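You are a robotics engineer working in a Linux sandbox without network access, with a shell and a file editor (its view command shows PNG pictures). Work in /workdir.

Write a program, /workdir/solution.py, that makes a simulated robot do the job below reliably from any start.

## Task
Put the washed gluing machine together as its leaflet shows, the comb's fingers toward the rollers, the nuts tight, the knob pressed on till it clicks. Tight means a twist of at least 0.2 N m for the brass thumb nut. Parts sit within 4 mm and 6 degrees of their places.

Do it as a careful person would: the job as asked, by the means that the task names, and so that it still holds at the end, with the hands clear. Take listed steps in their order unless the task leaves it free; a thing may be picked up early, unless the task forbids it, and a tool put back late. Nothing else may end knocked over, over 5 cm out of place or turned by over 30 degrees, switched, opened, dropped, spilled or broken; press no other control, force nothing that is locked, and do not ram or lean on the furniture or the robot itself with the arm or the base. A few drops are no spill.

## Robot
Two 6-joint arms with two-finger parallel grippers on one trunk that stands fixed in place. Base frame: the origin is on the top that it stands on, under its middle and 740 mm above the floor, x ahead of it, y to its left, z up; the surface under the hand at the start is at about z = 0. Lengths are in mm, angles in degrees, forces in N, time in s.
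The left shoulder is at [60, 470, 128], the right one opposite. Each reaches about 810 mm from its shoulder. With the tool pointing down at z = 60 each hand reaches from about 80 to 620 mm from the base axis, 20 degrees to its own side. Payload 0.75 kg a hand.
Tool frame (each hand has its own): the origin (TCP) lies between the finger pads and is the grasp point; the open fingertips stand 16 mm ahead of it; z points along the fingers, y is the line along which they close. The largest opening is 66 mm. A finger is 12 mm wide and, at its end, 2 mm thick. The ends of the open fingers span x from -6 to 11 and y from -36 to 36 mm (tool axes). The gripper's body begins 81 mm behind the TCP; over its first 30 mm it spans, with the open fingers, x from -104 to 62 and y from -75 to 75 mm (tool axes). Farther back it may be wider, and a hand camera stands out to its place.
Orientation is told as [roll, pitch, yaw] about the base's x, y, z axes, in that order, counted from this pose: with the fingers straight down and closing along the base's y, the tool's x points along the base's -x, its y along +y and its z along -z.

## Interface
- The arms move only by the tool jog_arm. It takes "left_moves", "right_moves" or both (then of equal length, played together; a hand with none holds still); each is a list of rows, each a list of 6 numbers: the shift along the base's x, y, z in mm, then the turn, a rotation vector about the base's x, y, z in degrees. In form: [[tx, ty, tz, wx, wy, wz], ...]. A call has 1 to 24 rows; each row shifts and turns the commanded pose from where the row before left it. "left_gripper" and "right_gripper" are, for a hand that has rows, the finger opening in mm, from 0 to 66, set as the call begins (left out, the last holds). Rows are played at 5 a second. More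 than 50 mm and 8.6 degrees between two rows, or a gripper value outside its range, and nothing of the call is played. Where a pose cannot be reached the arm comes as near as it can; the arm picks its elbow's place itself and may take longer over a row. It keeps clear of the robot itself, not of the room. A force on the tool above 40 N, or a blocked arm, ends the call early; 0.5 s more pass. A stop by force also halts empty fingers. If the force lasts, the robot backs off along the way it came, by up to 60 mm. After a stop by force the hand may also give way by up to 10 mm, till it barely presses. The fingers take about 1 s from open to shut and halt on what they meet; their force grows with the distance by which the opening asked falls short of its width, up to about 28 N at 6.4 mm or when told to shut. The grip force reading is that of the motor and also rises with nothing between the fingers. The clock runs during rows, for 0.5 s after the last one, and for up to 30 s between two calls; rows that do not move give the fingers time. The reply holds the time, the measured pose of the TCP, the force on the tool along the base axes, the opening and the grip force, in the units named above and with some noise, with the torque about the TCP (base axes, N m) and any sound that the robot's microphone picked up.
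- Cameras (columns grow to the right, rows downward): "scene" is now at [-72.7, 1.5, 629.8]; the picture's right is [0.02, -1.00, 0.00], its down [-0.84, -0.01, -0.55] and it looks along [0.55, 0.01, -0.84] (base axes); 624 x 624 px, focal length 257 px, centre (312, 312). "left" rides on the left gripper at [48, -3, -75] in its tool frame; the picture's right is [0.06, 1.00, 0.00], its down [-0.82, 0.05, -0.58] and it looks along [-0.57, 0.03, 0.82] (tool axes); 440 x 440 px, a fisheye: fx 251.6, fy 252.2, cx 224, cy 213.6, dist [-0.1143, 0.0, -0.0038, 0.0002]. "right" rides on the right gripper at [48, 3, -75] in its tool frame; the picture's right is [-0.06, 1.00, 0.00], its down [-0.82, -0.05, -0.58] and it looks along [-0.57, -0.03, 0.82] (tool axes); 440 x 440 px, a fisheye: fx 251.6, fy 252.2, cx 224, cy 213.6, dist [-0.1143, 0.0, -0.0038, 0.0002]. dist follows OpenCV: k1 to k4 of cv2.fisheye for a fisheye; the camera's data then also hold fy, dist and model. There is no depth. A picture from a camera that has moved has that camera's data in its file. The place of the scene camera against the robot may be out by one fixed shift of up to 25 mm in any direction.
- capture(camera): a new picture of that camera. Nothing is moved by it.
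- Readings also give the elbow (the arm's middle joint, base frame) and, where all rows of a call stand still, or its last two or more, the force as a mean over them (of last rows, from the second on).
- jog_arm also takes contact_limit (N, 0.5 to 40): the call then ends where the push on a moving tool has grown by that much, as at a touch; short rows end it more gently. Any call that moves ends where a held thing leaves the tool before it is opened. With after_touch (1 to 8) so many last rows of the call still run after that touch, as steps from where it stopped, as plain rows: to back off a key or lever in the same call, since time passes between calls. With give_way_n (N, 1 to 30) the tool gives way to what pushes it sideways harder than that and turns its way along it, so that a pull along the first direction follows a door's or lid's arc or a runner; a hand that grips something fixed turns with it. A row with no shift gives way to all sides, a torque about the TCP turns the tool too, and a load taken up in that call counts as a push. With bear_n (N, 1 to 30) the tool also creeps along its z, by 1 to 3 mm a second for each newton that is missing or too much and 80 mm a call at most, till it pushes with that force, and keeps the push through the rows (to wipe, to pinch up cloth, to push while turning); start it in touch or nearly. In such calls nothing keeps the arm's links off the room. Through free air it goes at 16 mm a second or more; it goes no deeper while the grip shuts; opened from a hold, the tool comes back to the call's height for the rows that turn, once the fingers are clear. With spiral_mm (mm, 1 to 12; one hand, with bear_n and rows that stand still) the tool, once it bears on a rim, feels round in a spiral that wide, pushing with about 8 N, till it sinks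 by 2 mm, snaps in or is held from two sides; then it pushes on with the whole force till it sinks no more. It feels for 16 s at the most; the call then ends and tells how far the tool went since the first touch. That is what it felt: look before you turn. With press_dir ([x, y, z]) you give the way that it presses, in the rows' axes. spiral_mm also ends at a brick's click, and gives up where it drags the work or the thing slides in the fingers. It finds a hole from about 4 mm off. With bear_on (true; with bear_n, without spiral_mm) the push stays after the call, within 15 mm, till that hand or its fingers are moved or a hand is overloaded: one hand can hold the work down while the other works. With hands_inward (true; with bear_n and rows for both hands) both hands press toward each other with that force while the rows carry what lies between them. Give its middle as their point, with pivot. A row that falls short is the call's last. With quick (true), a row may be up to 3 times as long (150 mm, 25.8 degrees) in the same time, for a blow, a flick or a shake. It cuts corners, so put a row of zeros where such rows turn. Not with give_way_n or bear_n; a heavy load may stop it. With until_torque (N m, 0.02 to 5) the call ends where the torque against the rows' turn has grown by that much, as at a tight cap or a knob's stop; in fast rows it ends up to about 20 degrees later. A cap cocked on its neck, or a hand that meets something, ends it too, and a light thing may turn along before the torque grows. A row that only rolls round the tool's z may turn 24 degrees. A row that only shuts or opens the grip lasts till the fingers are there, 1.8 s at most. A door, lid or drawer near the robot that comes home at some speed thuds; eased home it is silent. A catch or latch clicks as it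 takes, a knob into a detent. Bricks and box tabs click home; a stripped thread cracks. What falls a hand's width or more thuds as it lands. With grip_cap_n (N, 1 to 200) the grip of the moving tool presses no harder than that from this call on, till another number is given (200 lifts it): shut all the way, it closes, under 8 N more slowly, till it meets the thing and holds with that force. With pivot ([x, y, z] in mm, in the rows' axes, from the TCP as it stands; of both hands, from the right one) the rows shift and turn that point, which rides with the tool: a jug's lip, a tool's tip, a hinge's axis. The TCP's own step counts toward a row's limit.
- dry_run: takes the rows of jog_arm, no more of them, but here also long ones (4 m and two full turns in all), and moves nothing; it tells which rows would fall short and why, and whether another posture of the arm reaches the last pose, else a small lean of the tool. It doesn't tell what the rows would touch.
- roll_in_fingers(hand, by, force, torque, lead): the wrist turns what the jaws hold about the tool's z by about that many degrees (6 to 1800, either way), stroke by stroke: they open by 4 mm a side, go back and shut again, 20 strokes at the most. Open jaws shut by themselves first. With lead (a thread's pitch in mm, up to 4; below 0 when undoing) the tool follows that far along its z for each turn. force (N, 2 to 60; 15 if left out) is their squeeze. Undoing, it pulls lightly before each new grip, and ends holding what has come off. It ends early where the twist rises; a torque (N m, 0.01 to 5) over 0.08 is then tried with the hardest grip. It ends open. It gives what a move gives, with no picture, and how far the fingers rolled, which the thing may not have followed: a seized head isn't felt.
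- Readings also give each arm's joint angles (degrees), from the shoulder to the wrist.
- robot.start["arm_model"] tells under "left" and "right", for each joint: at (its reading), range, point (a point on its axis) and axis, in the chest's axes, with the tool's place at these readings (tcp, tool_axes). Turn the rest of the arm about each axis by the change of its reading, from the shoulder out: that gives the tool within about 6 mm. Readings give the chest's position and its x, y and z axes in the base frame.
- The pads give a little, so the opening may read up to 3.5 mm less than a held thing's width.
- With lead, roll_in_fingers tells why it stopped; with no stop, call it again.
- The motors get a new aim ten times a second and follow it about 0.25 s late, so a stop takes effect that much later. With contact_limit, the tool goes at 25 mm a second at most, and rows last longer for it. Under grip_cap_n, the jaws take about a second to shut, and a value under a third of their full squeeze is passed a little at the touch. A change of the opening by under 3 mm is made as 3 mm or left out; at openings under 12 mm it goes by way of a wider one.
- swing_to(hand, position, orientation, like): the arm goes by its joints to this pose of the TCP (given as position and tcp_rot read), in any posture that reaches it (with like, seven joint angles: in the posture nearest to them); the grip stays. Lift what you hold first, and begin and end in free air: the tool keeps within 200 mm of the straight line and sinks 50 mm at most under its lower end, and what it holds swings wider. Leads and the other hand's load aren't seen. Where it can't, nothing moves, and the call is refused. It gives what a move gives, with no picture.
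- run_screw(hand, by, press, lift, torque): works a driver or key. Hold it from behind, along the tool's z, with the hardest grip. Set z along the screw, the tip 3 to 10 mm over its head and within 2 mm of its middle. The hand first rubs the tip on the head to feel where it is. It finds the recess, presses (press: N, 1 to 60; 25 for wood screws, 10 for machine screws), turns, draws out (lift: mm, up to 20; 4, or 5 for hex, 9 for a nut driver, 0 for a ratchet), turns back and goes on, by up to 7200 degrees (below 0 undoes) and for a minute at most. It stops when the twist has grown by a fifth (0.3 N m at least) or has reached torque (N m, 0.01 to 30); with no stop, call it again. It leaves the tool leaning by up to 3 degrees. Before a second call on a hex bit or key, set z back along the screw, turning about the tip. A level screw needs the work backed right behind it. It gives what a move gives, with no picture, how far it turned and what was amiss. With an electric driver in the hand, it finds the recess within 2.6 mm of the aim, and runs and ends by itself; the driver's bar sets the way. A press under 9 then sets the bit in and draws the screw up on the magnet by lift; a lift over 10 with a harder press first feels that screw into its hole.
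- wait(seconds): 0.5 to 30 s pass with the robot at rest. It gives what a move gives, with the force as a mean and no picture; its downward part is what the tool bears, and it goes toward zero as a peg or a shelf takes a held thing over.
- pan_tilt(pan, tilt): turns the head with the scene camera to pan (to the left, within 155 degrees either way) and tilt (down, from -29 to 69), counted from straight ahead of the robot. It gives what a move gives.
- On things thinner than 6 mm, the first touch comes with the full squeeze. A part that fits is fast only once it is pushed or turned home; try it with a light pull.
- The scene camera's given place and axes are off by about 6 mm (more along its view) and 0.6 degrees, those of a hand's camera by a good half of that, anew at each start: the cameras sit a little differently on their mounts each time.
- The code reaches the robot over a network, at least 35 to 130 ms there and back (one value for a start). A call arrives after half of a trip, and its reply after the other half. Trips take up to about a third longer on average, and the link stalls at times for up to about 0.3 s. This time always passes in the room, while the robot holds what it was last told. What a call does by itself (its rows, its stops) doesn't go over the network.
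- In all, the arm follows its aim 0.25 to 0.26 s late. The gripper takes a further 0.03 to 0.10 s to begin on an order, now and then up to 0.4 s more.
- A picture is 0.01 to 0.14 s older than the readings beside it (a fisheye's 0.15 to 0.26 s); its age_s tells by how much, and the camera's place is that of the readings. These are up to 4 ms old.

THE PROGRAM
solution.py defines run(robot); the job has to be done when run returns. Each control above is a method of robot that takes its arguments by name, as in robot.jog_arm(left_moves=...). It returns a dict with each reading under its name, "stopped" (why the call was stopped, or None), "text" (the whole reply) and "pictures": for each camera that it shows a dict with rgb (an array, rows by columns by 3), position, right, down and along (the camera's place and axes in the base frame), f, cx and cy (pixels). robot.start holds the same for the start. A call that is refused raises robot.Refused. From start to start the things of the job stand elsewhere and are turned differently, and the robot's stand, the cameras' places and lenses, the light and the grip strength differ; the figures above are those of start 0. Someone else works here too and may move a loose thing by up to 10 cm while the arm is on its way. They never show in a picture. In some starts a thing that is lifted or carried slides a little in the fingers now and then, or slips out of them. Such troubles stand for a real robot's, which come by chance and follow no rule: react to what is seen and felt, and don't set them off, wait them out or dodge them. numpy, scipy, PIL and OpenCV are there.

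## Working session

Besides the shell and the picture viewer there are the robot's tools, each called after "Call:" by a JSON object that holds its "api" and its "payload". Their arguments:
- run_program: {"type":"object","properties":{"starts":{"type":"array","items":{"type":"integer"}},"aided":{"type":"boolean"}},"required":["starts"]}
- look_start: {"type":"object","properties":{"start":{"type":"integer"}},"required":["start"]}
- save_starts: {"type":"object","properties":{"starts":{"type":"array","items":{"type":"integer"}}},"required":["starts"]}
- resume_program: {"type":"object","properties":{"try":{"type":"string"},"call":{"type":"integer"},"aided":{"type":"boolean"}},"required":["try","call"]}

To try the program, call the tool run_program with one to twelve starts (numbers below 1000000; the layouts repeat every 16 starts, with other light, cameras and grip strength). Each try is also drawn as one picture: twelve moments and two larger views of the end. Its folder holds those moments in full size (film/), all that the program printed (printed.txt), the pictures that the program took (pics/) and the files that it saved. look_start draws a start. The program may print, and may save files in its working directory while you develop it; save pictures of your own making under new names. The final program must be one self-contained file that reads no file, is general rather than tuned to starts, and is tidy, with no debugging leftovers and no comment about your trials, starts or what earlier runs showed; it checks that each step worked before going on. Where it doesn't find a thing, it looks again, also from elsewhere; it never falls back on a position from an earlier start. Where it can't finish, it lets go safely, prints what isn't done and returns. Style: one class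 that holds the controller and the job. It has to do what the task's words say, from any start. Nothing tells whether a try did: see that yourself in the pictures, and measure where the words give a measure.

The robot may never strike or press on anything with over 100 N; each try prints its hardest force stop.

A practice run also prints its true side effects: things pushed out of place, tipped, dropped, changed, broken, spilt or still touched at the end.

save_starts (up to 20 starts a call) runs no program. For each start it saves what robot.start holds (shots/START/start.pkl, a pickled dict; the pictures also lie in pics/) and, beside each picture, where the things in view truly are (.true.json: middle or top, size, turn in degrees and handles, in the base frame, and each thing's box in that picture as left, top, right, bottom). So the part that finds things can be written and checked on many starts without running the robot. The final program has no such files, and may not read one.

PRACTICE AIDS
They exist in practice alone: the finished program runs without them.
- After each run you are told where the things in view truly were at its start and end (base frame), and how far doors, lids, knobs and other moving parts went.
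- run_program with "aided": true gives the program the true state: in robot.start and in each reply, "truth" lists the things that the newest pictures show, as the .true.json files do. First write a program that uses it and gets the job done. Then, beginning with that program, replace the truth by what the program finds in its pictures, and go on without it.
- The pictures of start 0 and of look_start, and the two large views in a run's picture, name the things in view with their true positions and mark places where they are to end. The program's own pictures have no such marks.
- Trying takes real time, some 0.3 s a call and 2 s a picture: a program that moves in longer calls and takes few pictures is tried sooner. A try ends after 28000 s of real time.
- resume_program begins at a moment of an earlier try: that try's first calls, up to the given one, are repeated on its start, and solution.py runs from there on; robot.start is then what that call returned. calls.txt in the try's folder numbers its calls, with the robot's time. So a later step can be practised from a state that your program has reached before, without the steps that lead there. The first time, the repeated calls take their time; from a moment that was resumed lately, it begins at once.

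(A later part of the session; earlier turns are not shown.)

```bash
cd /workdir; cat src/30_vision.py src/35_detect.py
```

```text
# ---------------------------------------------------------------------------------- pictures

MARGIN = 48  # the widest search in a picture, in pixels
BLANK, BURNT, MAT, YELLOW, WOOD, RED, BLACK, DIM, PALE = range(9)  # the tints that pixels are sorted by
EVIDENCE = {"yellow": np.float32((0, 0.1, -1, 1, -0.2, -1, -0.3, -0.3, -0.1)),  # of each tint for a colour
            "pale": np.float32((0, 0.5, -1, -0.5, -0.7, -1, -0.5, 0.3, 1)),
            "mirror": np.float32((0, 0.9, -0.6, -0.5, -0.5, -1, -0.2, 0.3, 1)),
            "shaft": np.float32((0, 1, -1.5, -0.5, -1, -1, 1, 2, 2)),
            "blade": np.float32((0, 0.5, -2, 5, 0.5, -1, 0, 0, 0)),
            "black": np.float32((0, 0, -1, -1, -0.7, -0.7, 1, 0.7, -0.2))}


def make_view(picture, fingers=None, mat=None):
    """A picture with its lens, its camera's pose as given, and the maps that are read from it."""
    rgb = np.asarray(picture["rgb"], np.float32)
    u, _, v = np.linalg.svd(np.array([picture[k] for k in ("right", "down", "along")], float).T)
    view = Record(pose=rigid(u @ v, picture["position"]), bend=picture.get("dist"), rgb=rgb,
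                  focal=np.array((picture["f"], picture.get("fy", picture["f"]))),
                  centre=np.array((picture["cx"], picture["cy"])) - 0.5,
                  image=cv2.GaussianBlur(16 * np.sqrt(rgb + 6), (0, 0), 0.6))
    view.free = np.zeros(rgb.shape[:2], bool)
    view.free[3:-3, 3:-3] = True
    if view.bend is not None:
        rows, columns = np.indices(view.free.shape)
        view.free &= np.hypot(columns - view.centre[0], rows - view.centre[1]) < 231
    if fingers:
        view.free &= ~finger_mask(view, *fingers)
    paint(view, mat)
    return view


def paint(view, mat=None):
    """Sort the pixels by their colour beside that of the green mat, and map the edges by direction.

    The mat is the greenest thing in sight, or the one that is like the mat of an earlier view.
    """
    rgb = cv2.GaussianBlur(view.rgb, (0, 0), 0.7) + 12
    logs = np.log(rgb)
    lit = view.free & (rgb[..., 1] > 65) & (rgb.max(2) < 260)
    hues = cv2.blur(logs[..., ::2] - logs[..., 1:2], (5, 5))
    if mat is None:
        alike = lit & (hues[..., 0] < np.percentile(hues[lit, 0], 4) + 0.07)
    else:
        alike = lit & (norm(hues - (mat[::2] - mat[1])) < 0.08)
    view.mat = np.median(logs[alike], 0) if mat is None or alike.sum() > 4000 else mat
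    logs -= view.mat
    warm, cool = logs[..., 0] - logs[..., 1], logs[..., 2] - logs[..., 1]
    view.tints = np.select(
        (~view.free,
         (cool < -0.14) & (cool < -0.72 * warm),
         (warm > 0.29) & (cool < -0.2 * warm),
         warm > 0.33,
         logs[..., 1] < -0.85,
         warm + np.maximum(cool, 0) < 0.11,
         rgb.max(2) > 260,
         logs[..., 1] < -0.55),
        (BLANK, YELLOW, WOOD, RED, BLACK, MAT, BURNT, DIM), PALE)
    soft = cv2.GaussianBlur(view.image, (0, 0), 0.8)
    right, down = (cv2.Sobel(soft, cv2.CV_32F, *order, scale=1 / 8) for order in ((1, 0), (0, 1)))
    steps = np.array([norm(right * math.cos(t) + down * math.sin(t)) for t in np.arange(8) * np.pi / 8])
    steps = np.maximum(steps - np.roll(steps, 4, 0), 0)
    view.edges = steps / (steps + 6)


def pixels(view, points):
    """Where points in camera axes show."""
    if view.bend is None:
        return points[..., :2] / np.maximum(points[..., 2:], 1) * view.focal + view.centre
    radius = norm(points[..., :2]) + 1e-9
    angle = np.minimum(np.arctan2(radius, points[..., 2]), 1.45)
    bent = angle * np.polyval((*view.bend[::-1], 1), angle * angle)
    return points[..., :2] * (bent / radius)[..., None] * view.focal + view.centre


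def project(view, points):
    return pixels(view, carry(inverse(view.pose), points))


def rays(view, places):
    """Unit directions, in camera axes, in which pixels look."""
    flat = (np.asarray(places, float) - view.centre) / view.focal
    bent = norm(flat) + 1e-9
    angle = np.arctan(bent)
    for _ in range(0 if view.bend is None else 12):
        angle = np.minimum(bent / np.polyval((*view.bend[::-1], 1), angle * angle), 1.45)
    return np.concatenate((flat * (np.sin(angle) / bent)[..., None], np.cos(angle)[..., None]), -1)


def on_level(view, places, height):
    """World points at this height that the pixels show."""
    ray = rays(view, places) @ view.pose[:3, :3].T
    return view.pose[:3, 3] + ray * (height - view.pose[2, 3]) / np.minimum(ray[..., 2:], -0.05)


def sample(mask, places):
    """A picture-sized map at these pixels; zero outside the picture."""
    spots = np.rint(places).astype(int)
    within = ((spots >= 0) & (spots < mask.shape[::-1])).all(-1)
    return mask[spots[..., 1] * within, spots[..., 0] * within] * within


def fill(size, polygons, grow=0):
    mask = np.zeros(size, np.uint8)
    for polygon in polygons:
        cv2.fillConvexPoly(mask, cv2.convexHull(np.rint(polygon * 8).astype(np.int32)), 1, shift=3)
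    return cv2.dilate(mask, disc(grow)) > 0


def disc(radius):
    return cv2.getStructuringElement(cv2.MORPH_ELLIPSE, (2 * radius + 1, 2 * radius + 1))


def silhouette(view, shape, place, grow=0):
    seen = inverse(view.pose) @ place
    return fill(view.free.shape, [pixels(view, carry(seen, piece)) for piece in shape.pieces], grow)


def finger_mask(view, mount, gap):
    levels = (TIP[2], 5, -10, -25, -36, -44, -52, -62, -81)
    pieces = [np.vstack((finger_section(a, gap), finger_section(b, gap))) * (1, side, 1)
              for side in SIDES for a, b in zip(levels, levels[1:])]
    pieces += [np.array(list(itertools.product((-30, 10), (y, y + 20), (-81, -90))))
               for y in range(-80, 80, 20)]
    return fill(view.free.shape, [pixels(view, carry(inverse(mount), p)) for p in pieces], 2)


def edge_peaks(view, points, tangents, reach):
    """Search across model edges (camera axes) for steps in colour.

    Gives the steps' offsets in pixels and their signed sizes, how each offset changes when its
    point moves, and the edge's pixels per mm.
    """
    places = pixels(view, points)
    slopes = np.stack([pixels(view, points + 0.05 * axis) - places for axis in AXES], 2) / 0.05
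    along = np.einsum("nij,nj->ni", slopes, tangents)
    scale = norm(along) + 1e-9
    along /= scale[:, None]
    normal = np.c_[-along[:, 1], along[:, 0]]
    offsets = np.arange(-reach - 1, reach + 1.01, 0.5)
    spots = places[:, None] + offsets[:, None] * normal[:, None]
    profile = sum(cv2.remap(view.image, (spots + k * along[:, None]).astype(np.float32), None,
                            cv2.INTER_CUBIC, borderMode=cv2.BORDER_REPLICATE) for k in (-1, 0, 1)) / 3
    change = profile[:, 2:] - profile[:, :-2]
    size = norm(change)
    before, here, after = size[:, :-2], size[:, 1:-1], size[:, 2:]
    peak = (here > before) & (here >= after)
    found = offsets[2:-2] + 0.25 * (before - after) / np.minimum(before - 2 * here + after, -1e-6)
    return (found * peak, here * peak * np.sign(change.sum(2))[:, 1:-1],
            np.einsum("ni,nij->nj", normal, slopes), scale)


def solve_edges(found, strength, slopes, weight, stiffness, offset, reach):
    """The small pose change that lays edges on nearby steps, and what the steps tell about it."""
    step = np.zeros(6)
    for width in np.geomspace(0.6 * reach, max(0.2 * reach, 0.6), 6):
        share = strength * np.exp(-0.5 * ((found - (slopes @ step)[:, None]) / width) ** 2)
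        total = share.sum(1)
        trust = weight * total / (total + 0.15) / max(width, 1) ** 2
        information = slopes.T @ (slopes * trust[:, None])
        pull = slopes.T @ (trust * (share * found).sum(1) / (total + 1e-9))
        step = np.linalg.solve(information + stiffness, pull - stiffness @ offset)
    hits = (strength * np.exp(-0.5 * ((found - (slopes @ step)[:, None]) / 0.8) ** 2)).max(1)
    return step, information, hits


def in_sight(view, shape, place, others=()):
    """World points and tangents of those edges of a shape that the picture should show."""
    eye = carry(inverse(place), view.pose[:3, 3])
    points, tangents = outline(shape, eye)
    keep = sample(view.free, project(view, carry(place, points)))
    keep &= norm(np.cross(tangents, unit(points - eye))) > 0.25
    keep[keep] = ~hidden(shape, eye, points[keep])
    points, tangents = carry(place, points[keep]), tangents[keep] @ place[:3, :3].T
    for other, where in others:
        back = inverse(where)
        keep = ~hidden(other, carry(back, view.pose[:3, 3]), carry(back, points), 0)
        points, tangents = points[keep], tangents[keep]
    return points, tangents


def fit_edges(view, shape, guess, doubt, others=(), reaches=(6, 4, 2.5), start=None):
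    """Refine a shape's world pose, given with this covariance, on the edges in the picture."""
    fit = Record(pose=guess if start is None else start, score=0, length=0)
    stiffness, turn = np.linalg.inv(doubt), view.pose[:3, :3]
    for reach in reaches:
        points, tangents = in_sight(view, shape, fit.pose, others)
        if len(points) < 8:
            return Record(pose=guess, score=0, length=0)
        found, size, slopes, scale = edge_peaks(
            view, carry(inverse(view.pose), points), tangents @ turn, reach)
        slopes = slopes @ turn.T
        slopes = np.c_[slopes, np.radians(np.cross(points - fit.pose[:3, 3], slopes))]
        weight = np.minimum(scale * shape.step / 2.5, 1)
        step, fit.information, hits = solve_edges(
            found, size ** 2 / (size ** 2 + 64), slopes, weight / 2, stiffness,
            between(guess, fit.pose), reach)
        fit.pose, fit.length = moved(fit.pose, step), weight.sum()
        fit.score = hits @ weight / fit.length
    return fit


def fit_fingers(view, mount, gap):
    """The camera's true pose in the tool, from the outline of the open, empty fingers."""
    corners = ((8.67, 0, 15.2), (-0.96, 0, 15.2), (-20.4, 5.4, -38), (8.67, 2.1, 15.2), (16.9, 20.2, -26))
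    a, b, c, d, e = np.array(corners) + (0, gap / 2, 0)
    points, tangents = map(np.vstack, zip(line(a, b, 1.2), line(b, c, 2), line(e, d, 1.6)))
    points = np.vstack((points, points * (1, -1, 1)))
    tangents = np.vstack((tangents, tangents * (-1, 1, -1)))
    stiffness, tool = np.linalg.inv(spread((5, 5, 5, 0.1, 0.1, 0.1))), inverse(mount)
    for reach in (24, 14, 8, 4, 2.5):
        seen = carry(tool, points)
        found, size, slopes, _ = edge_peaks(view, seen, tangents @ tool[:3, :3].T, reach)
        size = np.maximum(size, 0)
        step, _, _ = solve_edges(
            found, size ** 2 / (size ** 2 + 225), np.c_[slopes, np.radians(np.cross(seen, slopes))],
            1, stiffness, between(np.eye(4), tool @ mount), reach)
        tool = twist(step) @ tool
    return inverse(tool)


def blobs(mask, least):
    """The connected patches of a mask that have at least so many pixels, largest first."""
    _, labels, stats, _ = cv2.connectedComponentsWithStats(mask.astype(np.uint8))
    areas = stats[1:, cv2.CC_STAT_AREA]
    return [labels == k + 1 for k in np.argsort(-areas) if areas[k] >= least]


def middle(mask):
    return np.argwhere(mask).mean(0)[::-1]


def edge_match(view, shape, place, radius, others=()):
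    """How well a shape's edges lie on the picture's, for each shift of up to so many pixels."""
    points, tangents = in_sight(view, shape, place, others)
    places = project(view, points)
    along = project(view, points + 0.1 * tangents) - places
    direction = np.rint(np.arctan2(along[:, 0], -along[:, 1]) * 8 / np.pi).astype(int) % 8
    if getattr(view, "padded", None) is None:
        view.padded = np.pad((view.edges - 0.25) * view.free, ((0, 0), (MARGIN, MARGIN), (MARGIN, MARGIN)))
    windows = np.lib.stride_tricks.sliding_window_view(view.padded, (2 * radius + 1,) * 2, (1, 2))
    columns, rows = np.rint(places).astype(int).T + MARGIN - radius
    weight = np.float32(np.minimum(norm(along) * 10 * shape.step, 2.5))
    return np.tensordot(weight, windows[direction, rows, columns], 1)


def best_shift(scores):
    row, column = np.unravel_index(scores.argmax(), scores.shape)
    return np.array((column, row)) - len(scores) // 2, scores[row, column]


def shifted(view, place, shift, level=False):
    """A pose moved so that it shows these pixels further on: round the camera, or on its level."""
    spot = project(view, place[:3, 3])
    if level:
        return rigid(place[:3, :3], on_level(view, spot + shift, place[2, 3]))
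    turn = np.degrees(np.cross(rays(view, spot), rays(view, spot + shift)))
    return view.pose @ twist(np.r_[0, 0, 0, turn]) @ inverse(view.pose) @ place


def find_frame(view, guess, doubt):
    """The frame's pose in this view when it is only roughly known."""
    starts = []
    for yaw, height in itertools.product(range(-9, 10, 3), (0, -12, 12)):
        start = lifted(guess @ pose(yaw=yaw), height)
        shift, score = best_shift(edge_match(view, FRAME, start, 45))
        starts.append((score, shifted(view, start, shift)))
    starts.sort(key=lambda pair: -pair[0])
    return max((fit_edges(view, FRAME, guess, doubt, (), (9, 6, 4, 2.5), start) for _, start in starts[:6]),
               key=lambda fit: fit.score)


# ---------------------------------------------------------------------------------- finding parts

def seeds(view, kind, centre, radius):
    """Places and headings where, seen from above, a patch has the colour and the size of a kind."""
    def box(image, size):
        return cv2.boxFilter(image, -1, tuple(int(side / cell) | 1 for side in size[::-1]),
                             normalize=False, borderType=cv2.BORDER_CONSTANT)

    cell, plan = 2, np.array(kind.plan)
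    half = int((radius + plan.max() / 2) / cell) + 8
    rows, columns = (np.indices((2 * half + 1,) * 2) - half) * cell
    points = np.stack((rows + centre[0], columns + centre[1], 0 * rows + kind.rests[0][2, 3]), -1)
    top = sample(EVIDENCE[kind.coats[0][0]][view.rest], project(view, points))
    best, heading = np.full(top.shape, -1.), np.zeros(top.shape)
    near, far = np.maximum(plan, 24) + 12, np.maximum(plan, 24) + 24
    inner, gap, outer = (box(np.ones((201, 201)), size)[100, 100] for size in (plan, near, far))
    for yaw in np.arange(0, 180, max(45 * plan.min() / plan.max(), 2)):
        turn = cv2.getRotationMatrix2D((half, half), -yaw, 1)
        turned = cv2.warpAffine(top, turn, top.shape)
        alike = np.maximum(turned, 0)
        score = box(turned, plan) / inner - (box(alike, far) - box(alike, near)) / (outer - gap)
        score = cv2.warpAffine(score, turn, top.shape, flags=cv2.INTER_LINEAR | cv2.WARP_INVERSE_MAP)
        heading[score > best] = yaw
        best = np.maximum(best, score)
    best[np.hypot(rows, columns) > radius] = -1
    found = []
    while best.max() > 0.2 and len(found) < kind.count + 3:
        peak = np.unravel_index(best.argmax(), best.shape)
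        found.append((points[peak], heading[peak]))
        offsets = (points - points[peak]) @ spin(2, heading[peak])
        best[(np.abs(offsets[..., :2]) < 0.3 * plan + 16).all(-1)] = -1
    return found


def tint_match(view, kind, place, radius):
    """How much a part's silhouette covers of its colours, for each shift of up to so many pixels."""
    seen, total = inverse(view.pose) @ place, 0
    for colour, pieces in kind.coats:
        pieces = [pixels(view, carry(seen, piece)) for piece in pieces]
        low, high = np.vstack(pieces).min(0).astype(int) - 1, np.vstack(pieces).max(0).astype(int) + 2
        mask = fill((high - low)[::-1], [piece - low for piece in pieces])
        tints = cv2.warpAffine(view.rest, np.c_[np.eye(2), radius - low], high - low + 2 * radius,
                               flags=cv2.INTER_NEAREST)
        total += cv2.matchTemplate(EVIDENCE[colour][tints], np.float32(mask), cv2.TM_CCORR)
    return total


def rest_doubt(kind, place, shift=4, turn=6, most=10):
    height, roll, pitch = np.minimum(kind.play, most)
    return spread((shift, shift, height, roll, pitch, turn), spin(2, heading_of(place)))


def heading_of(place):
    x, y = place[:2, 1] if abs(place[2, 1]) < 0.7 else place[:2, 0]
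    return math.degrees(math.atan2(-x, y))


def blades_shown(view, place):
    """Whether a comb's brass blades show where they should."""
    points = np.array(list(itertools.product((8, 12, 16, 20, 23), (-54, -27, 27, 54), (1, 3))), float)
    points = points[~hidden(COMB.shape, carry(inverse(place), view.pose[:3, 3]), points)]
    tints = sample(view.tints, project(view, carry(place, points)))
    return np.isin(tints, (YELLOW, WOOD)).sum() > 0.4 * np.count_nonzero(tints) + 2


def judge(view, kind, fit):
    """Rate a fitted part: its merit against rivals for the same pixels, and its quality by itself."""
    fit.kind, fit.mask = kind, silhouette(view, kind.shape, fit.pose)
    scale = view.focal[0] / norm(fit.pose[:3, 3] - view.pose[:3, 3])
    near, far = (cv2.dilate(np.uint8(fit.mask), disc(int(k + k * scale))) > 0 for k in (2, 4))
    inner, ring = (EVIDENCE[kind.coats[0][0]][view.tints[mask & view.open]] for mask in (fit.mask, far & ~near))
    fit.shown = len(inner) / max(fit.mask.sum(), 1) * np.mean(sample(view.open | view.covered, project(view, carry(fit.pose, kind.cloud))))
    total = tint_match(view, kind, fit.pose, 0).item()
    fit.merit = (fit.score - 0.3) * fit.length + total / (4 + 4 * scale)
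    fit.merit *= np.clip(1.25 + carry(fit.pose, kind.cloud)[:, 2].min() / 20, 0.5, 1)
    fit.inner, fit.ring = total / (len(inner) + 1), np.maximum(ring, 0).sum() / (len(ring) + 1)
    fit.quality = fit.score + min(fit.inner, 0.9) - fit.ring
    if kind is COMB and not blades_shown(view, fit.pose):
        fit.quality -= 0.3
    fit.scale = scale
    return fit


def slid(view, kind, place, reach, others):
    """A part's pose slid on its level, by up to so many mm, to where it suits the view best; and how well."""
    radius = min(int(view.focal[0] / norm(place[:3, 3] - view.pose[:3, 3]) * reach) + 2, MARGIN)
    shift, score = best_shift(edge_match(view, kind.shape, place, radius, others)
                              + tint_match(view, kind, place, radius) / 4)
    return shifted(view, place, shift, level=True), score


def match(view, kind, rests, point, yaw, others):
    """The best fit of a kind of part near a seed, in one of these rests."""
    length = max(kind.plan)
    swings = (0,) if kind.axis == 2 else range(0, 180, 15) if length < 50 else (-3, 0, 3)
    ends = (0,) if any(turn[2, 2] > 0.99 and turn[0, 0] < -0.99 for turn in kind.turns) else (0, 180)
    fits = []
    for rest, end in itertools.product(rests, ends):
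        starts = [slid(view, kind, pose(*point[:2], yaw=yaw + swing + end) @ rest, 5 + length / 9, others)
                  for swing in swings]
        for start, _ in sorted(starts, key=lambda pair: -pair[1])[:1 + (len(starts) > 3)]:
            fit = fit_edges(view, kind.shape, start, rest_doubt(kind, start), others,
                            (6, 4, 3, 2.5) if length > 100 else (4, 3, 2.5))
            fits.append(judge(view, kind, fit))
    return max(fits, key=lambda fit: fit.merit)


def find_parts(view, kinds, centre, radius, others, fallen=()):
    """The parts of these kinds that a view shows round a place, apart from the other things."""
    view.covered = np.any([silhouette(view, shape, place, 2) for shape, place in others], 0)
    view.open = view.free & ~view.covered
    view.rest = np.uint8(view.tints * view.open)
    fits = []
    for kind in kinds:
        rests = kind.rests + kind.falls * (kind.name in fallen)
        fits += [match(view, kind, rests, *seed, others) for seed in seeds(view, kind, centre, radius)]
    taken, found = np.zeros_like(view.free), []
    for fit in sorted(fits, key=lambda fit: -fit.merit):
        if fit.quality > 1 and fit.shown > 0.5 and (taken & fit.mask).sum() < 0.4 * fit.mask.sum():
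            taken |= fit.mask
            found.append(fit)
    return found


def bored_end(view, place):
    """Which end (1 or -1) of a knob's outline has the bore, by the face in view; None if neither shows."""
    eye = carry(inverse(place), view.pose[:3, 3])
    if abs(eye[1]) - 14 < 0.2 * norm(eye):
        return None
    end = np.sign(eye[1])
    hub, rim = (np.median(sample(view.rgb.sum(2) + 10, project(view, carry(place, np.vstack(
        [circle((1, 0, 0, 0, 0, radius), 14 * end, 16)[0] for radius in radii]))))) for radii in ((1, 2.5, 4), (9, 12, 15)))
    return end if hub < 0.8 * rim else -end


def fit_held(view, kind, grasp, width, others):
    """How a part sits in the fingers, which may have let it slide or swing since it sat so."""
    def refine(slip):
        guess = view.tool @ pose(*TIP) @ slip @ pose(*-TIP) @ grasp
        lever = np.eye(6)
        lever[:3, 3:] = np.radians(np.cross(AXES, carry(view.tool, TIP) - guess[:3, 3]))
        return fit_edges(view, kind.shape, guess, lever @ doubt @ lever.T, others)

    doubt = spread((2, 0.8, 2, 1 if width > 10 else 4, 4, 1), view.tool[:3, :3])
    fit = refine(np.eye(4))
    if fit.length > 30 and fit.score < 0.62:
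        fits = [refine(pose(x, 0, z, pitch=pitch)) for x, z, pitch in itertools.product(
            (-5, 0, 5), (-5, 0, 5), (-24, -12, 0, 12, 24))]
        fit = max([fit] + [other for other in fits if other.length > 0.7 * fit.length
                           and other.score > max(fit.score + 0.1, 0.55)], key=lambda other: other.score)
    return nearest(kind, inverse(view.tool) @ fit.pose, grasp) if fit.score > 0.35 else grasp, fit


def colour_shown(view, kind, place, others):
    """How much of a part's colour there is where other things leave it in sight, from -1 to 1."""
    colour, pieces = kind.coats[0]
    points = carry(place, np.vstack([piece.mean(0) + share * (piece - piece.mean(0))
                                     for piece in pieces for share in (0.2, 0.4, 0.6, 0.75, 0.85)]))
    for other, where in others:
        back = inverse(where)
        points = points[~hidden(other, carry(back, view.pose[:3, 3]), carry(back, points), 0)]
    tints = sample(view.tints, project(view, points))
    return EVIDENCE[colour][tints].sum() / (np.count_nonzero(tints) + 2)


def fit_seated(view, step, place, others):
    """Where a part truly is that should sit at this place; None if it isn't seen there."""
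    fits = [fit_edges(view, step.kind.shape, moved(place, np.r_[short * step.back, 0, 0, 0]),
                      spread((1, 2, 3, 2, 2, 1)), others) for short in (0, 6, 12, 18)]
    for fit in fits:
        fit.colour = colour_shown(view, step.kind, fit.pose, others)
        fit.merit = (fit.score + fit.colour / 2 + 0.15 * (fit is fits[0])) * (fit.length > 0.7 * fits[0].length)
    fit = max(fits, key=lambda fit: fit.merit)
    view.seated = fits  #dev
    return nearest(step.kind, fit.pose, place) if fit.merit > 0.52 else None
```

```bash
cd /workdir; cat src/40_table.py src/45_plan.py
```

```text
# ---------------------------------------------------------------------------------- the table

MAP_CORNER, MAP_SIZE = np.array((-320, -900)), (1150, 1750)  # maps have one cell per mm
PARKED = {"left": pose(350, 440, 280) @ DOWN, "right": pose(340, -400, 280) @ DOWN}


def cells(points):
    """Map pixels (column, row) under world points."""
    return (points[..., :2] - MAP_CORNER)[..., ::-1]


def below(heights, points):
    rows, columns = np.clip(points[..., :2] - MAP_CORNER + 0.5, 0, np.subtract(MAP_SIZE, 1)).astype(int).T
    return heights[rows, columns].T


def stamp(heights, shape, place):
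    """Raise a height map to the top of a shape."""
    for piece in shape.pieces:
        points = carry(place, piece)
        low = np.maximum(cells(points).min(0).astype(int) - 1, 0)
        high = cells(points).max(0).astype(int) + 3
        patch = heights[low[1]:high[1], low[0]:high[0]]
        if patch.size:
            mask = fill(patch.shape, [cells(points) - low])
            patch[mask] = np.maximum(patch[mask], points[:, 2].max())


def wall_distance(unknown, bare, machine):
    """Map of the distance to what is tall: the leaflet, the walls, the mast and all that lies unseen."""
    own = np.zeros(MAP_SIZE, np.uint8)
    for foot, radius in [(shoulder, 135) for shoulder in SHOULDERS.values()] + [(np.zeros(2), 70), (machine[:3, 3], 170)]:
        cv2.circle(own, cells(foot).astype(int), radius, 1, -1)
    own[:-MAP_CORNER[0] + 40, -MAP_CORNER[1] - 520:-MAP_CORNER[1] + 520] = 1
    unknown = cv2.morphologyEx(np.uint8(unknown), cv2.MORPH_CLOSE, np.ones((61, 61)))
    unknown[bare | (own > 0)] = 0
    unknown = cv2.morphologyEx(unknown, cv2.MORPH_OPEN, np.ones((41, 41)))
    labels = cv2.connectedComponents(unknown)[1]
    tall = np.uint8(np.isin(labels, np.r_[labels[-1], labels[:, 0], labels[:, -1]]) & (unknown > 0))
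    cv2.line(tall, cells(np.zeros(2)).astype(int), cells(np.array((-90, 0))).astype(int), 1, 50)
    return sum(sign * cv2.distanceTransform(mask, cv2.DIST_L2, 5) for sign, mask in ((1, 1 - tall), (-1, tall)))


def on_table(points, walls):
    """Whether a part with these points can be one of ours: off the walls and off the robot's feet."""
    middle = points.mean(0)[:2]
    return bool(below(walls, middle) > 12 and middle[0] > -30 and norm(middle) > 55
                and all(norm(middle - foot[:2]) > 115 for foot in SHOULDERS.values()))


def room(hand, q, points, heights, walls):
    """How far an arm, and these points of its tool, keep from the heights, the walls and its foot."""
    elbow, wrist, tool = limbs(hand, q)
    corner = SHOULDERS[hand] + 300 * (spin(2, q[0]) @ spin(1, q[1] - 11.3))[:, 2]
    points = carry(tool, points)
    return min((points[:, 2] - below(heights, points)).min(), below(walls, points).min() - 10,
               below(walls, np.vstack((corner, np.linspace(elbow, wrist, 5)))).min() - 32,
               norm(points[:, :2] - SHOULDERS[hand][:2]).min() - 85)


# ---------------------------------------------------------------------------------- grasps

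DETOUR = 14  # the cost of setting a part down on its way


def holds(kind):
    """Every way to hold a kind of part: its pose in the tool, its width there and what speaks against it."""
    if kind.holds is None:
        kind.holds = []
        pad = NUT_PAD if kind is NUT else TIP
        for way, side, angle in itertools.product(kind.grips, SIDES, range(0, 360, 9)):
            along = twist(np.r_[0, 0, 0, way.closing * angle])[:3, :3] @ (X if way.closing[2] else -Z)
            axes = np.column_stack((np.cross(side * way.closing, along), side * way.closing, along))
            tool = rigid(axes, way.point + way.bite * along - axes @ pad)
            if not inside(kind.shape, carry(tool, hand_points(way.width + 6))).any():
                kind.holds.append(Record(grasp=inverse(tool), width=way.width, cost=way.cost))
    return kind.holds


def backed(tool, distance):
    return tool @ pose(z=-distance)


def righted(kind, place):
    """The pose in which a part is gripped: the closing fingers turn a leaning comb part way upright."""
    lean = math.degrees(math.atan2(-place[2, 0], place[2, 2]))
    if kind is not COMB or abs(lean) > 65:
        return place
    return place @ pose(z=4, pitch=-np.clip(lean, -22, 22)) @ pose(z=-4)


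def stance_cost(hand, tool, gap, site):
    """How poor a tool pose is for taking or leaving a part, with its way in; infinite if it is barred."""
    way = [joints(hand, backed(tool, distance)) for distance in (0, 6, 14, 26, 50)]
    gate, hover = (joints(hand, lifted(tool, height)) for height in site.heights)
    if not all(map(in_range, way + [hover])):
        return np.inf
    points, terrain = hand_points(gap), site.terrain
    cost = lean_cost(tool) + max(45 - gate[2], 0) ** 2 / 40 + (gate[5] / site.twist) ** 2
    for heights, penalty in ((terrain.wide, 1), (terrain.fair, 4), (terrain.tight, np.inf)):
        least = min(room(hand, q, points, heights, terrain.walls) for q in way)
        if least > 1.5:
            return cost + max(5 - least, 0) / 2
        cost += penalty
    return cost


def lean_cost(tool):
    return (1 + tool[2, 2]) * 30 + tool[2, 1] ** 2 * 40


def make_site(kind, place, spare, terrain, lean=(0, 57), heights=(0, 60)):
    """A pose in which a part may be taken or left, with this much spare opening and lean of the tool."""
    place = lifted(place, max(-carry(place, kind.cloud)[:, 2].min(), 0))
    places = np.array([place @ turn for turn in kind.turns])
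    most, least = np.cos(np.radians(lean))
    tools = [sorted((tool for tool in places @ inverse(hold.grasp) if least < -tool[2, 2] <= most + 1e-6),
                    key=lean_cost) for hold in holds(kind)]
    return Record(kind=kind, place=place, spare=spare, terrain=terrain, heights=heights, tools=tools,
                  twist=40 if kind is NUT and lean[1] < 10 else 200, known={},
                  bounds=np.array([lean_cost(options[0]) if options else np.inf for options in tools]))


def best_stance(site, hand, k):
    """Cost and tool pose of the best way for a hand to be at a site in one of the holds."""
    if (hand, k) not in site.known:
        best, gap = (np.inf, None), min(holds(site.kind)[k].width + site.spare, 66)
        for tool in site.tools[k]:
            if lean_cost(tool) < best[0] - 0.01:
                best = min(best, (stance_cost(hand, tool, gap, site), tool), key=lambda pair: pair[0])
        site.known[hand, k] = best
    return site.known[hand, k]


def plan_move(start, end, limit=np.inf):
    """The best way to carry a part from one site to another without letting go; its cost may be infinite."""
    best = Record(cost=limit, hand=None)
    bounds = start.bounds + end.bounds + [hold.cost for hold in holds(start.kind)]
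    for k, hand in itertools.product(np.argsort(bounds), SHOULDERS):
        if bounds[k] >= best.cost:
            break
        hold, (first, pick) = holds(start.kind)[k], best_stance(start, hand, k)
        if hold.cost + first + end.bounds[k] < best.cost:
            second, place = best_stance(end, hand, k)
            if (cost := hold.cost + first + second) < best.cost:
                best = Record(cost=cost, hand=hand, hold=hold, pick=pick, place=place @ hold.grasp, end=end)
    return best if best.hand else Record(cost=np.inf)


def stopovers(start, rest):
    """Sites on the bare table for a part in this rest: between the arms, and near where it lies."""
    kind, terrain = start.kind, start.terrain
    spots = np.stack(np.meshgrid(np.arange(100, 560, 10), np.arange(-450, 450, 10)), -1).reshape(-1, 2)
    size = max(kind.plan) / 2
    spare = below(terrain.space, spots) - min(size, 25)
    usable = (spare > 14) & (below(terrain.walls, spots) > size + 70)
    reach = np.max([norm(spots - shoulder[:2]) for shoulder in SHOULDERS.values()], 0)
    for costs in [reach] * 4 + [norm(spots - start.place[:2, 3]) / 2] * 3:
        spot = spots[np.where(usable, costs - 3 * np.minimum(spare, size + 25), np.inf).argmin()]
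        if not usable.any():
            break
        usable &= norm(spots - spot) > 60
        for yaw in (0,) if kind.axis == 2 and abs(rest[2, 2]) > 0.9 else range(0, 360, 30):
            place = pose(*spot, yaw=yaw) @ rest
            if below(terrain.space, carry(place, kind.cloud)).min() > 14:
                yield make_site(kind, place, 12, terrain)


def plan_route(start, goal):
    """The first move of the best way to a goal: straight there, or by a stop on the table."""
    def tilt(place):
        return min(norm((place @ turn)[2, :3] - goal.place[2, :3]) for turn in kind.turns)

    kind, best = start.kind, plan_move(start, goal)
    for rest in sorted(kind.stands, key=tilt):
        if best.cost <= DETOUR + 10 or tilt(rest) > max(tilt(start.place) - 0.3, 0.1):
            break
        for site in stopovers(start, rest):
            onward = plan_move(site, goal, best.cost - DETOUR).cost if tilt(rest) < 0.1 else 100 * tilt(rest)
            first = plan_move(start, site, best.cost - DETOUR - onward) if onward < best.cost else best
            if first.cost + DETOUR + onward < best.cost:
                best, best.cost = first, first.cost + DETOUR + onward
    return best


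def plan_shunt(start, goal):
    """The move of a part that lies hemmed in to a place from which there is a way to its goal."""
    rest = min(start.kind.stands, key=lambda rest: norm(rest[2, :3] - start.place[2, :3]))
    for site in sorted(stopovers(start, rest), key=lambda site: -below(start.terrain.walls, site.place[:3, 3]) // 60):
        first = plan_move(start, site)
        if first.cost < np.inf and plan_route(site, goal).cost < np.inf:
            return first
    return Record(cost=np.inf)


def plan_return(hand, kind, grasp, gap, home):
    """Where to leave a part that is held so: at the site it came from if the hand can, else on the table."""
    for site in itertools.chain([home], *(stopovers(home, rest) for rest in kind.stands)):
        tools = [site.place @ turn @ inverse(grasp) for turn in kind.turns]
        cost, tool = min(((stance_cost(hand, tool, gap, site), tool) for tool in tools if tool[2, 2] < -0.5),
                         key=lambda pair: pair[0], default=(np.inf, None))
        if cost < np.inf:
            return tool @ grasp
    return home.place


def nearest(kind, place, like):
    """Of the poses that leave a part just as it lies, the one turned most like another."""
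    place = min((place @ turn for turn in kind.turns), key=lambda other: norm(between(other, like)[3:]))
    if kind.axis is not None:
        place = place @ rigid(spin(kind.axis, between(place, like)[3:] @ place[:3, kind.axis]))
    return place


def gap_between(kind, first, second):
    """The farthest that a point of a part moves from one pose to another."""
    return norm(carry(first, kind.cloud) - carry(second, kind.cloud)).max()
```

```bash
cd /workdir; cat src/50_control.py
```

```text
class Assembler:
    """The controller of both arms and the job that they do."""

    def __init__(self, robot):
        self.robot, self.reading = robot, robot.start
        self.arms = [Record(hand=hand, span=slice(3 + 18 * k, 21 + 18 * k), held=None, grasp=None, width=54,
                            slack=np.zeros(6), trim=np.zeros(6), parked=False)
                     for k, hand in enumerate(("right", "left"))]
        # What is unknown: the frame's x, y and yaw, then for each arm its joints' offsets, their
        # give under weight and its camera's place.
        self.errors = np.zeros(39)
        self.doubt = np.diag(np.square(np.r_[25, 25, 3, np.tile(
            (1, 1, 1, 3, 3, 3.5, 0, .3, .3, .4, .4, 0, .5, .5, .9, .3, .3, .3), 2)]))
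        self.loose, self.fitted, self.failures, self.fallen = [], [], [], set()
        self.seen, self.bare, self.pale, self.clutter = np.zeros((4, *MAP_SIZE), bool)
        self.walls, self.worker, self.focus, self.clicked = None, None, np.zeros(3), False
        for arm in self.arms:
            arm.aim = self.motors(arm)
            arm.given = inverse(forward(arm.hand, arm.aim)) @ make_view(robot.start["pictures"][arm.hand]).pose

    # ------------------------------------------------------------------ where the arms are

    def motors(self, arm):
        read = self.reading
        return joints(arm.hand, pose(*read[arm.hand + "_position"], *read[arm.hand + "_tcp_rot"]) @ DOWN)

    def angles(self, arm):
        return flexed(self.motors(arm), self.errors[arm.span]) + arm.trim

    def tool(self, arm):
        return forward(arm.hand, self.angles(arm))

    def gap(self, arm):
        return self.reading[arm.hand + "_finger_gap"]

    def by_distance(self, point):
        return sorted(self.arms, key=lambda arm: norm(point - SHOULDERS[arm.hand]))

    def machine(self, errors=None):
        x, y, yaw = (self.errors if errors is None else errors)[:3]
        return pose(x, y, yaw=yaw)

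    # ------------------------------------------------------------------ moving

    def play(self, arm, aims, gap=None, halts=(), **options):
        """Send the arm's motors through these joint aims, one to a row.  Any stop but the halts is a setback."""
        aims = np.vstack((arm.aim, np.clip(aims, *AIM_RANGE)))
        if np.abs(np.diff(aims, axis=0)).max() > 40:
            raise Setback(f"the {arm.hand} arm is at the end of its reach")
        aims = [aim for a, b in zip(aims, aims[1:]) for aim in in_rows(arm.hand, a, b)]
        tools = [forward(arm.hand, aim) for aim in (arm.aim, *aims)]
        rows = [between(a, b).tolist() for a, b in zip(tools, tools[1:])]
        if gap is not None:
            options[arm.hand + "_gripper"] = float(np.clip(gap, 0, 66))
        arm.parked = False
        for first in range(0, len(rows), 24):
            try:
                self.reading = self.robot.jog_arm(**{arm.hand + "_moves": rows[first:first + 24]}, **options)
            except self.robot.Refused as refusal:
                raise Setback(f"a move was refused: {refusal}") from refusal
            for aim in aims[first:first + 24]:
                arm.aim, arm.slack = aim, np.clip(arm.slack + aim - arm.aim, -FRICTION, FRICTION)
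            stopped = self.reading["stopped"] or ""
            self.clicked |= any(sound in str(self.reading.get("heard")) for sound in ("click", "snap"))
            self.note('SOUND', self.reading.get("heard")) if self.reading.get("heard") else None
            self.note('STOP', stopped[:90]) if stopped and 'torque' not in stopped else None
            if stopped or "pose is now the measured" in self.reading["text"]:
                self.anchor(arm)
            if arm.held and gap is None and ("left the tool" in stopped or self.gap(arm) < 0.9 * arm.width - 4):
                kind, arm.held, self.focus = arm.held, None, self.carried(arm)[:3, 3]
                self.fallen.add(kind.name)
                raise Setback(f"the {kind.name} slipped out of the {arm.hand} hand")
            if stopped and not any(halt in stopped for halt in halts):
                raise Setback(f"the {arm.hand} arm was halted: {stopped}")

    def anchor(self, arm):
        """After a stop the robot takes the measured pose for its command."""
        arm.aim, arm.slack = self.motors(arm), np.zeros(6)

    def follow(self, arm, path, pace=30, rest=1, **options):
        """From free air, move through true joint angles at a pace in mm to a row, allowing for friction."""
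        path = np.array([self.angles(arm), *path])
        dense = np.vstack([np.linspace(a, b, 12) for a, b in zip(path, path[1:])])
        tools = [forward(arm.hand, q) for q in dense]
        steps = np.array([between(a, b) for a, b in zip(tools, tools[1:])])
        effort = np.maximum(norm(steps[:, :3]) / pace, norm(steps[:, 3:]) / 6.5)
        effort = np.r_[0, np.cumsum(np.maximum(effort, np.abs(np.diff(dense, axis=0)).max(1) / 9))]
        count = int(effort[-1]) + 1 + 2 * (effort[-1] > 1.5)
        speed = np.minimum(np.minimum(np.arange(count), np.arange(count)[::-1]) / 3 + 1 / 3, 1)
        aims, last, slack = [], path[0], arm.slack
        for done in np.cumsum(speed) / speed.sum() * effort[-1]:
            q = np.array([np.interp(done, effort, column) for column in dense.T])
            last, slack = q, np.clip(slack + 4 * (q - last), -FRICTION, FRICTION)
            aims.append(q - path[0] + arm.aim - arm.slack + slack)
        self.play(arm, aims + aims[-1:] * rest, **options)

    def glide(self, arm, goal, pace=12, **options):
        """Move the tool along a straight line."""
        start = self.tool(arm)
        step = between(start, goal)
        shares = np.linspace(0, 1, int(norm(step[:3]) / 15) + 2)[1:]
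        self.follow(arm, [joints(arm.hand, moved(start, step * share)) for share in shares], pace, **options)

    def trace(self, arm, offsets, **options):
        """Take the command, unturned, through these offsets from where it is."""
        command = forward(arm.hand, arm.aim)
        self.play(arm, [joints(arm.hand, rigid(command[:3, :3], command[:3, 3] + offset))
                        for offset in offsets], **options)

    def shift(self, arm, offset, pace=5, **options):
        count = int(norm(offset) / pace) + 1
        self.trace(arm, np.outer(np.arange(1, count + 1) / count, offset), **options)

    def line_up(self, arm, goal, point, back, within=0.6):
        """Bring a point of the tool to where a pose has it, ready to go on straight against 'back'.

        Each try comes in by the same loop, which takes up the joints' slack in the same way, so
        that what it misses by can be made good in the next.
        """
        out = unit((goal[:3, 3] - SHOULDERS[arm.hand]) * (1, 1, 0))
        loop = np.outer((12, 12, 12, 12, 8, 4, 0), back) + np.outer((0, 1, 1, 0, 0, 0, 0), 6 * np.cross(Z, out) - 7 * out)
        for attempt in range(5):
            miss = carry(goal, point) - carry(self.tool(arm), point)
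            turn = between(self.tool(arm), goal)[3:]
            if attempt and norm(np.cross(miss, back)) < within + 0.1 * attempt and abs(miss @ back) < 2.5:
                break
            if norm(miss) > 25:
                raise Setback(f"the {arm.hand} arm does not get to where it is sent")
            command = forward(arm.hand, arm.aim)
            if attempt == 1 and norm(turn) > 0.7:
                command = moved(command, np.r_[carry(command, point) - carry(moved(command, np.r_[0, 0, 0, turn]), point), turn])
            self.play(arm, [joints(arm.hand, moved(command, np.r_[miss + offset, 0, 0, 0])) for offset in loop])
        self.note('line_up', attempt, miss, turn)

    def roll(self, arm, angle, pace=22, **options):
        """Turn the last joint alone, to this angle."""
        turn = angle - arm.aim[5]
        self.play(arm, list(np.linspace(arm.aim, np.r_[arm.aim[:5], angle], int(abs(turn) / pace) + 2)[1:]), **options)

    def fingers(self, arm, gap, **options):
        self.play(arm, [arm.aim] * 2, gap, **options)

    # ------------------------------------------------------------------ keeping clear

    def standing(self):
        """Shapes and poses of the frame and of what has been fitted to it."""
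        return [(FRAME, self.machine())] + [(part.kind.shape, self.machine() @ part.seat) for part in self.fitted]

    def terrain(self, skip=None):
        """Height maps of all that stands on the table: with a tight, a fair and a wide margin."""
        heights = np.float32(14 * cv2.morphologyEx(np.uint8(self.clutter), cv2.MORPH_OPEN, np.ones((9, 9))))
        for shape, place in self.standing() + [(p.kind.shape, p.pose) for p in self.loose if p is not skip]:
            stamp(heights, shape, place)
        tight, fair, wide = (cv2.dilate(heights, disc(margin)) for margin in (2, 6, 12))
        bare = cv2.morphologyEx(np.uint8(self.bare), cv2.MORPH_CLOSE, np.ones((15, 15)))
        space = cv2.distanceTransform(np.uint8(bare & (heights == 0) & (self.walls > 70)), cv2.DIST_L2, 5)
        return Record(tight=tight, fair=fair, wide=wide, walls=self.walls, space=space)

    def body(self, arm, gap=None):
        """Points of the gripper and of what it holds, in tool axes."""
        points = hand_points(self.gap(arm) if gap is None else gap)
        if arm.held:
            points = np.vstack((points, carry(arm.grasp, arm.held.cloud)))
        return points

    def find_way(self, arm, goal, gap=None):
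        """A path of joint angles through free air to a pose, over whatever lies in between; or None."""
        def raised(q, height, radii=(0, 600)):
            tool = forward(arm.hand, q)
            tool = lifted(tool, max(height - carry(tool, points)[:, 2].min() - TIP[2], 0))
            *out, up = tool[:3, 3] - HAND * tool[:3, 2] - SHOULDERS[arm.hand]
            radius = min(np.clip(norm(out), *radii), math.sqrt(max(598 ** 2 - up ** 2, 1)))
            tool[:2, 3] += np.array(out) * (radius / norm(out) - 1)
            return np.clip(joints(arm.hand, tool), *JOINT_RANGE)

        def rooms(path, heights):
            return np.array([room(arm.hand, q, points, heights, terrain.walls) for a, b in zip(path, path[1:])
                             for q in np.linspace(a, b, int(np.abs(b - a).max() / 1.5) + 2)])

        terrain = self.terrain()
        points = np.vstack([self.body(arm, g) for g in {self.gap(arm), self.gap(arm) if gap is None else gap}])
        start, end = self.angles(arm), joints(arm.hand, goal)
        ends = [rooms((q, q), terrain.wide)[0] for q in (start, end)]
        best = np.inf, None
        for radii, height in itertools.product(((0, 600), (300, 460), (370, 370), (290, 290)), (0, 100, 170, 210, 260)):
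            path = [start, raised(start, height), raised(start, height, radii),
                    raised(end, height, radii), raised(end, height), end]
            lack = np.maximum(18 - rooms(path, terrain.wide), 0)
            best = min(best, (lack @ lack + height / 2, path), key=lambda pair: pair[0])
            if lack.max() <= max(18 - min(ends), 0) < 12:
                break
        margins = rooms(best[1], terrain.tight)
        return best[1][1:] if margins.min() >= min(0, margins[0] - 3) else None

    def travel(self, arm, goal, gap=None, path=None):
        """Take the tool to a pose, with the other arm out of the way."""
        for other in self.arms:
            if other is not arm and goal is not PARKED[arm.hand]:
                self.park(other)
        path = path or self.find_way(arm, goal, gap)
        if path is None:
            raise Setback(f"no free way for the {arm.hand} arm")
        self.follow(arm, path, 24 if arm.held else 34, rest=2, gap=gap)
        arm.trim = np.zeros(6)

    def park(self, arm):
        if not arm.parked:
            self.travel(arm, PARKED[arm.hand])
            arm.parked = True

    # ------------------------------------------------------------------ looking

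    def camera(self, arm, errors, motors):
        mount = arm.mount @ twist(errors[arm.span][12:])
        return forward(arm.hand, flexed(motors, errors[arm.span])) @ mount

    def look(self, arm, lost=False):
        """A hand camera's view.  Where the frame shows in it, it also teaches the calibration."""
        mount = arm.mount @ twist(self.errors[arm.span][12:])
        view = make_view(self.robot.capture(camera=arm.hand)["pictures"][arm.hand], (mount, self.gap(arm)), arm.mat)
        motors = joints(arm.hand, view.pose @ inverse(arm.given))
        view.pose = self.camera(arm, self.errors, motors)
        view.motors = motors  #dev
        others = self.standing()[1:] + [(part.kind.shape, part.pose) for part in self.loose]
        if arm.held:
            others.append((arm.held.shape, view.pose @ inverse(mount) @ arm.grasp))

        def apparent(errors):
            return view.pose @ inverse(self.camera(arm, errors, motors)) @ self.machine(errors)

        machine = self.machine()
        slopes = np.zeros((6, len(self.errors)))
        for k in np.r_[0:3, arm.span]:
            slopes[:, k] = between(machine, apparent(self.errors + 0.01 * np.eye(len(self.errors))[k])) / 0.01
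        jitter = slopes[:, arm.span][:, 12:] * (0.5, 0.5, 0.5, 0.12, 0.12, 0.12)
        doubt = slopes @ self.doubt @ slopes.T + jitter @ jitter.T
        fit = fit_edges(view, FRAME, machine, doubt, others, (9, 6, 4, 2.5))
        if lost and fit.score < 0.6:
            fit = find_frame(view, machine, doubt)
        view.fit = fit  #dev
        view.sees_frame = fit.length > 60 and fit.score > 0.45
        if view.sees_frame:
            gain = self.doubt @ slopes.T @ np.linalg.inv(doubt)
            left = np.linalg.inv(fit.information / 2 + np.linalg.inv(doubt))
            self.errors = self.errors + gain @ between(machine, fit.pose)
            self.doubt = self.doubt - gain @ (doubt - left) @ gain.T
            view.pose = self.machine() @ inverse(fit.pose) @ view.pose
        view.tool = view.pose @ inverse(arm.mount @ twist(self.errors[arm.span][12:]))
        arm.trim = joints(arm.hand, view.tool) - flexed(motors, self.errors[arm.span])
        return view

    def look_at(self, arm, point, distance, yaw=0, pitch=0, lost=False):
        """View a point from about this distance, with the hand turned as nearly so as can be."""
        terrain, points = self.terrain(), self.body(arm, 66)
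        sight = arm.mount[:3, 3] + distance * spin(1, -13)[:, 2]
        out = point - SHOULDERS[arm.hand]
        lean = np.r_[unit(out[:2]) @ spin(2, -90)[:2, :2].T, 0]
        for tilt, turn in sorted(itertools.product((0, 12, 24, 36, 48, -12, -24, -36), range(-180, 180, 30)),
                                 key=lambda pair: abs(pair[0]) + abs(pair[1]) / 3):
            tool = twist(np.r_[0, 0, 0, lean * tilt]) @ pose(pitch=pitch, yaw=yaw + turn) @ DOWN
            tool[:3, 3] = point - tool[:3, :3] @ sight
            q = joints(arm.hand, tool)
            if in_range(q) and room(arm.hand, q, points, terrain.wide, terrain.walls) > 20:
                path = self.find_way(arm, tool, 66)
                if path is not None:
                    self.travel(arm, tool, 66, path)
                    return self.look(arm, lost)
        return None

    def chart(self, view, parts=None):
        """Note where a view shows the bare table, walls, and things other than these parts."""
        rows, columns = np.indices(np.array(MAP_SIZE) // 2) * 2 + 0.5
        points = np.stack((rows + MAP_CORNER[0], columns + MAP_CORNER[1], 0 * rows), -1)
        places, slant = project(view, points), norm(points - view.pose[:3, 3]) / view.pose[2, 3]

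        def charted(mask, most=2.2):
            return np.kron(sample(mask, places) & (slant < most), np.ones((2, 2), bool))

        green = np.any([view.free & False] + blobs(view.tints == MAT, 400), 0)
        self.seen |= charted(view.tints > BURNT)
        self.bare |= charted(green)
        self.pale |= charted(np.isin(view.tints, (PALE, DIM)))
        self.walls = wall_distance(self.pale & ~self.bare | ~self.seen, self.bare, self.machine())
        if parts is not None:
            known = np.any([silhouette(view, shape, place, 4) for shape, place in self.standing() + parts], 0)
            self.clutter &= ~charted(view.tints == MAT)
            self.clutter |= charted((view.tints > MAT) & ~known, 1.25)

    def scan(self, view, centre, radius, kinds=KINDS):
        """Bring the list of loose parts up to date round a place.  Gives what this view shows there."""
        def rank(part):
            return (part.quality - 0.7) * part.shown * math.sqrt(part.scale)

        middle_y = self.machine()[1, 3]
        fits = [fit for fit in find_parts(view, kinds, centre, radius, self.standing(), self.fallen)
                if on_table(carry(fit.pose, fit.kind.cloud), self.walls) and fit.pose[1, 3] < middle_y + 440]
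        news = list(fits)
        for part in list(self.loose):
            now = judge(view, part.kind, Record(pose=part.pose, score=0, length=0))
            rivals = [fit for fit in news if (fit.mask & now.mask).sum() > 0.4 * min(fit.mask.sum(), now.mask.sum())
                      or fit.kind is part.kind and norm(between(fit.pose, part.pose)[:3]) < 0.5 * min(fit.kind.plan) + 10]
            gone = now.shown > 0.7 and now.inner < -0.35 and norm(part.pose[:2, 3] - centre[:2]) < radius
            if gone or any(rank(fit) > 0.8 * rank(part) for fit in rivals):
                self.loose = [other for other in self.loose if other is not part]
            else:
                news = [fit for fit in news if not any(fit is rival for rival in rivals)]
        self.loose += news
        self.chart(view, [(part.kind.shape, part.pose) for part in self.loose + fits])
        return fits

    def survey(self, distance=290, yaw=0, kinds=KINDS):
        """Look the table over for loose parts."""
        middle_y = self.machine()[1, 3]
        spots = np.stack(np.meshgrid(np.arange(0, 640, 30), np.arange(-600, middle_y + 420, 30), 10.), -1).reshape(-1, 3)
        inward = np.abs(carry(inverse(self.machine()), spots)[:, :2]) - (60, 110)
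        spots = spots[[on_table(spot[None], self.walls) for spot in spots] & (inward > 0).any(1)]
        for arm in self.arms[::-1]:
            while True:
                mine = spots[(spots[:, 1] > middle_y + 60) == (arm.hand == "left")]
                crowd = (np.abs(mine[:, None] - spots) < (0.3 * distance, 0.5 * distance, 1)).all(2).sum(1)
                if not len(mine) or crowd.max() < 3:
                    break
                point = mine[crowd.argmax()]
                view = self.look_at(arm, point, distance, yaw)
                done = norm(spots - point) < 50
                if view:
                    self.scan(view, point, 0.75 * distance, kinds)
                    clear = cv2.erode(np.uint8(view.free), disc(18)) & view.open
                    done |= (norm(spots - point) < 0.7 * distance) & (sample(clear, project(view, spots)) > 0)
                spots = spots[~done]

    def spot_frame(self):
        """Find the frame with the head's camera, turning the head if it isn't in sight."""
        picture = self.robot.start["pictures"]["scene"]
        for pan, tilt in ((0, 50), (25, 55), (-25, 55), (0, 35), (0, 65)):
            view = make_view(picture)
            for red in blobs(cv2.dilate(np.uint8(view.tints == RED), disc(2)), 500)[:1]:
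                guess = pose(*on_level(view, middle(red), 25)[:2])
                fit = find_frame(view, guess, spread((20, 20, 20, 1.5, 1.5, 6)))
                self.note('FRAME', fit.score, fit.length)
                if fit.score > 0.3:
                    self.errors[:2] = self.focus[:2] = fit.pose[:2, 3]
                    view.pose = self.machine() @ inverse(fit.pose) @ view.pose
                    return self.chart(view)
            self.robot.pan_tilt(pan=pan, tilt=tilt)
            picture = self.robot.capture(camera="scene")["pictures"]["scene"]
        raise Setback("the machine's frame is not seen")

    def get_bearings(self):
        """Find the frame and the free table, calibrate both arms on the frame, and look for the parts."""
        for arm in self.arms:
            view = make_view(self.robot.start["pictures"][arm.hand])
            arm.mat = view.mat
            arm.mount = fit_fingers(view, arm.given, self.robot.start[arm.hand + "_finger_gap"])
        if self.walls is None:
            self.spot_frame()
        for arm, side in zip(self.arms, (-1, 1)):
            sightings = 0
            for distance, yaw, pitch, y in ((320, 0, 0, 30), (300, -70, -15, 20), (250, 30, 0, 80), (330, -60, -35, 0)):
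                point = carry(self.machine(), np.array((0, side * y, 20)))
                if view := self.look_at(arm, point, distance, side * yaw, pitch, lost=True):
                    self.chart(view)
                    sightings += view.sees_frame
            if sightings < 2:
                raise Setback(f"the {arm.hand} hand does not see the frame")
        self.survey()
```

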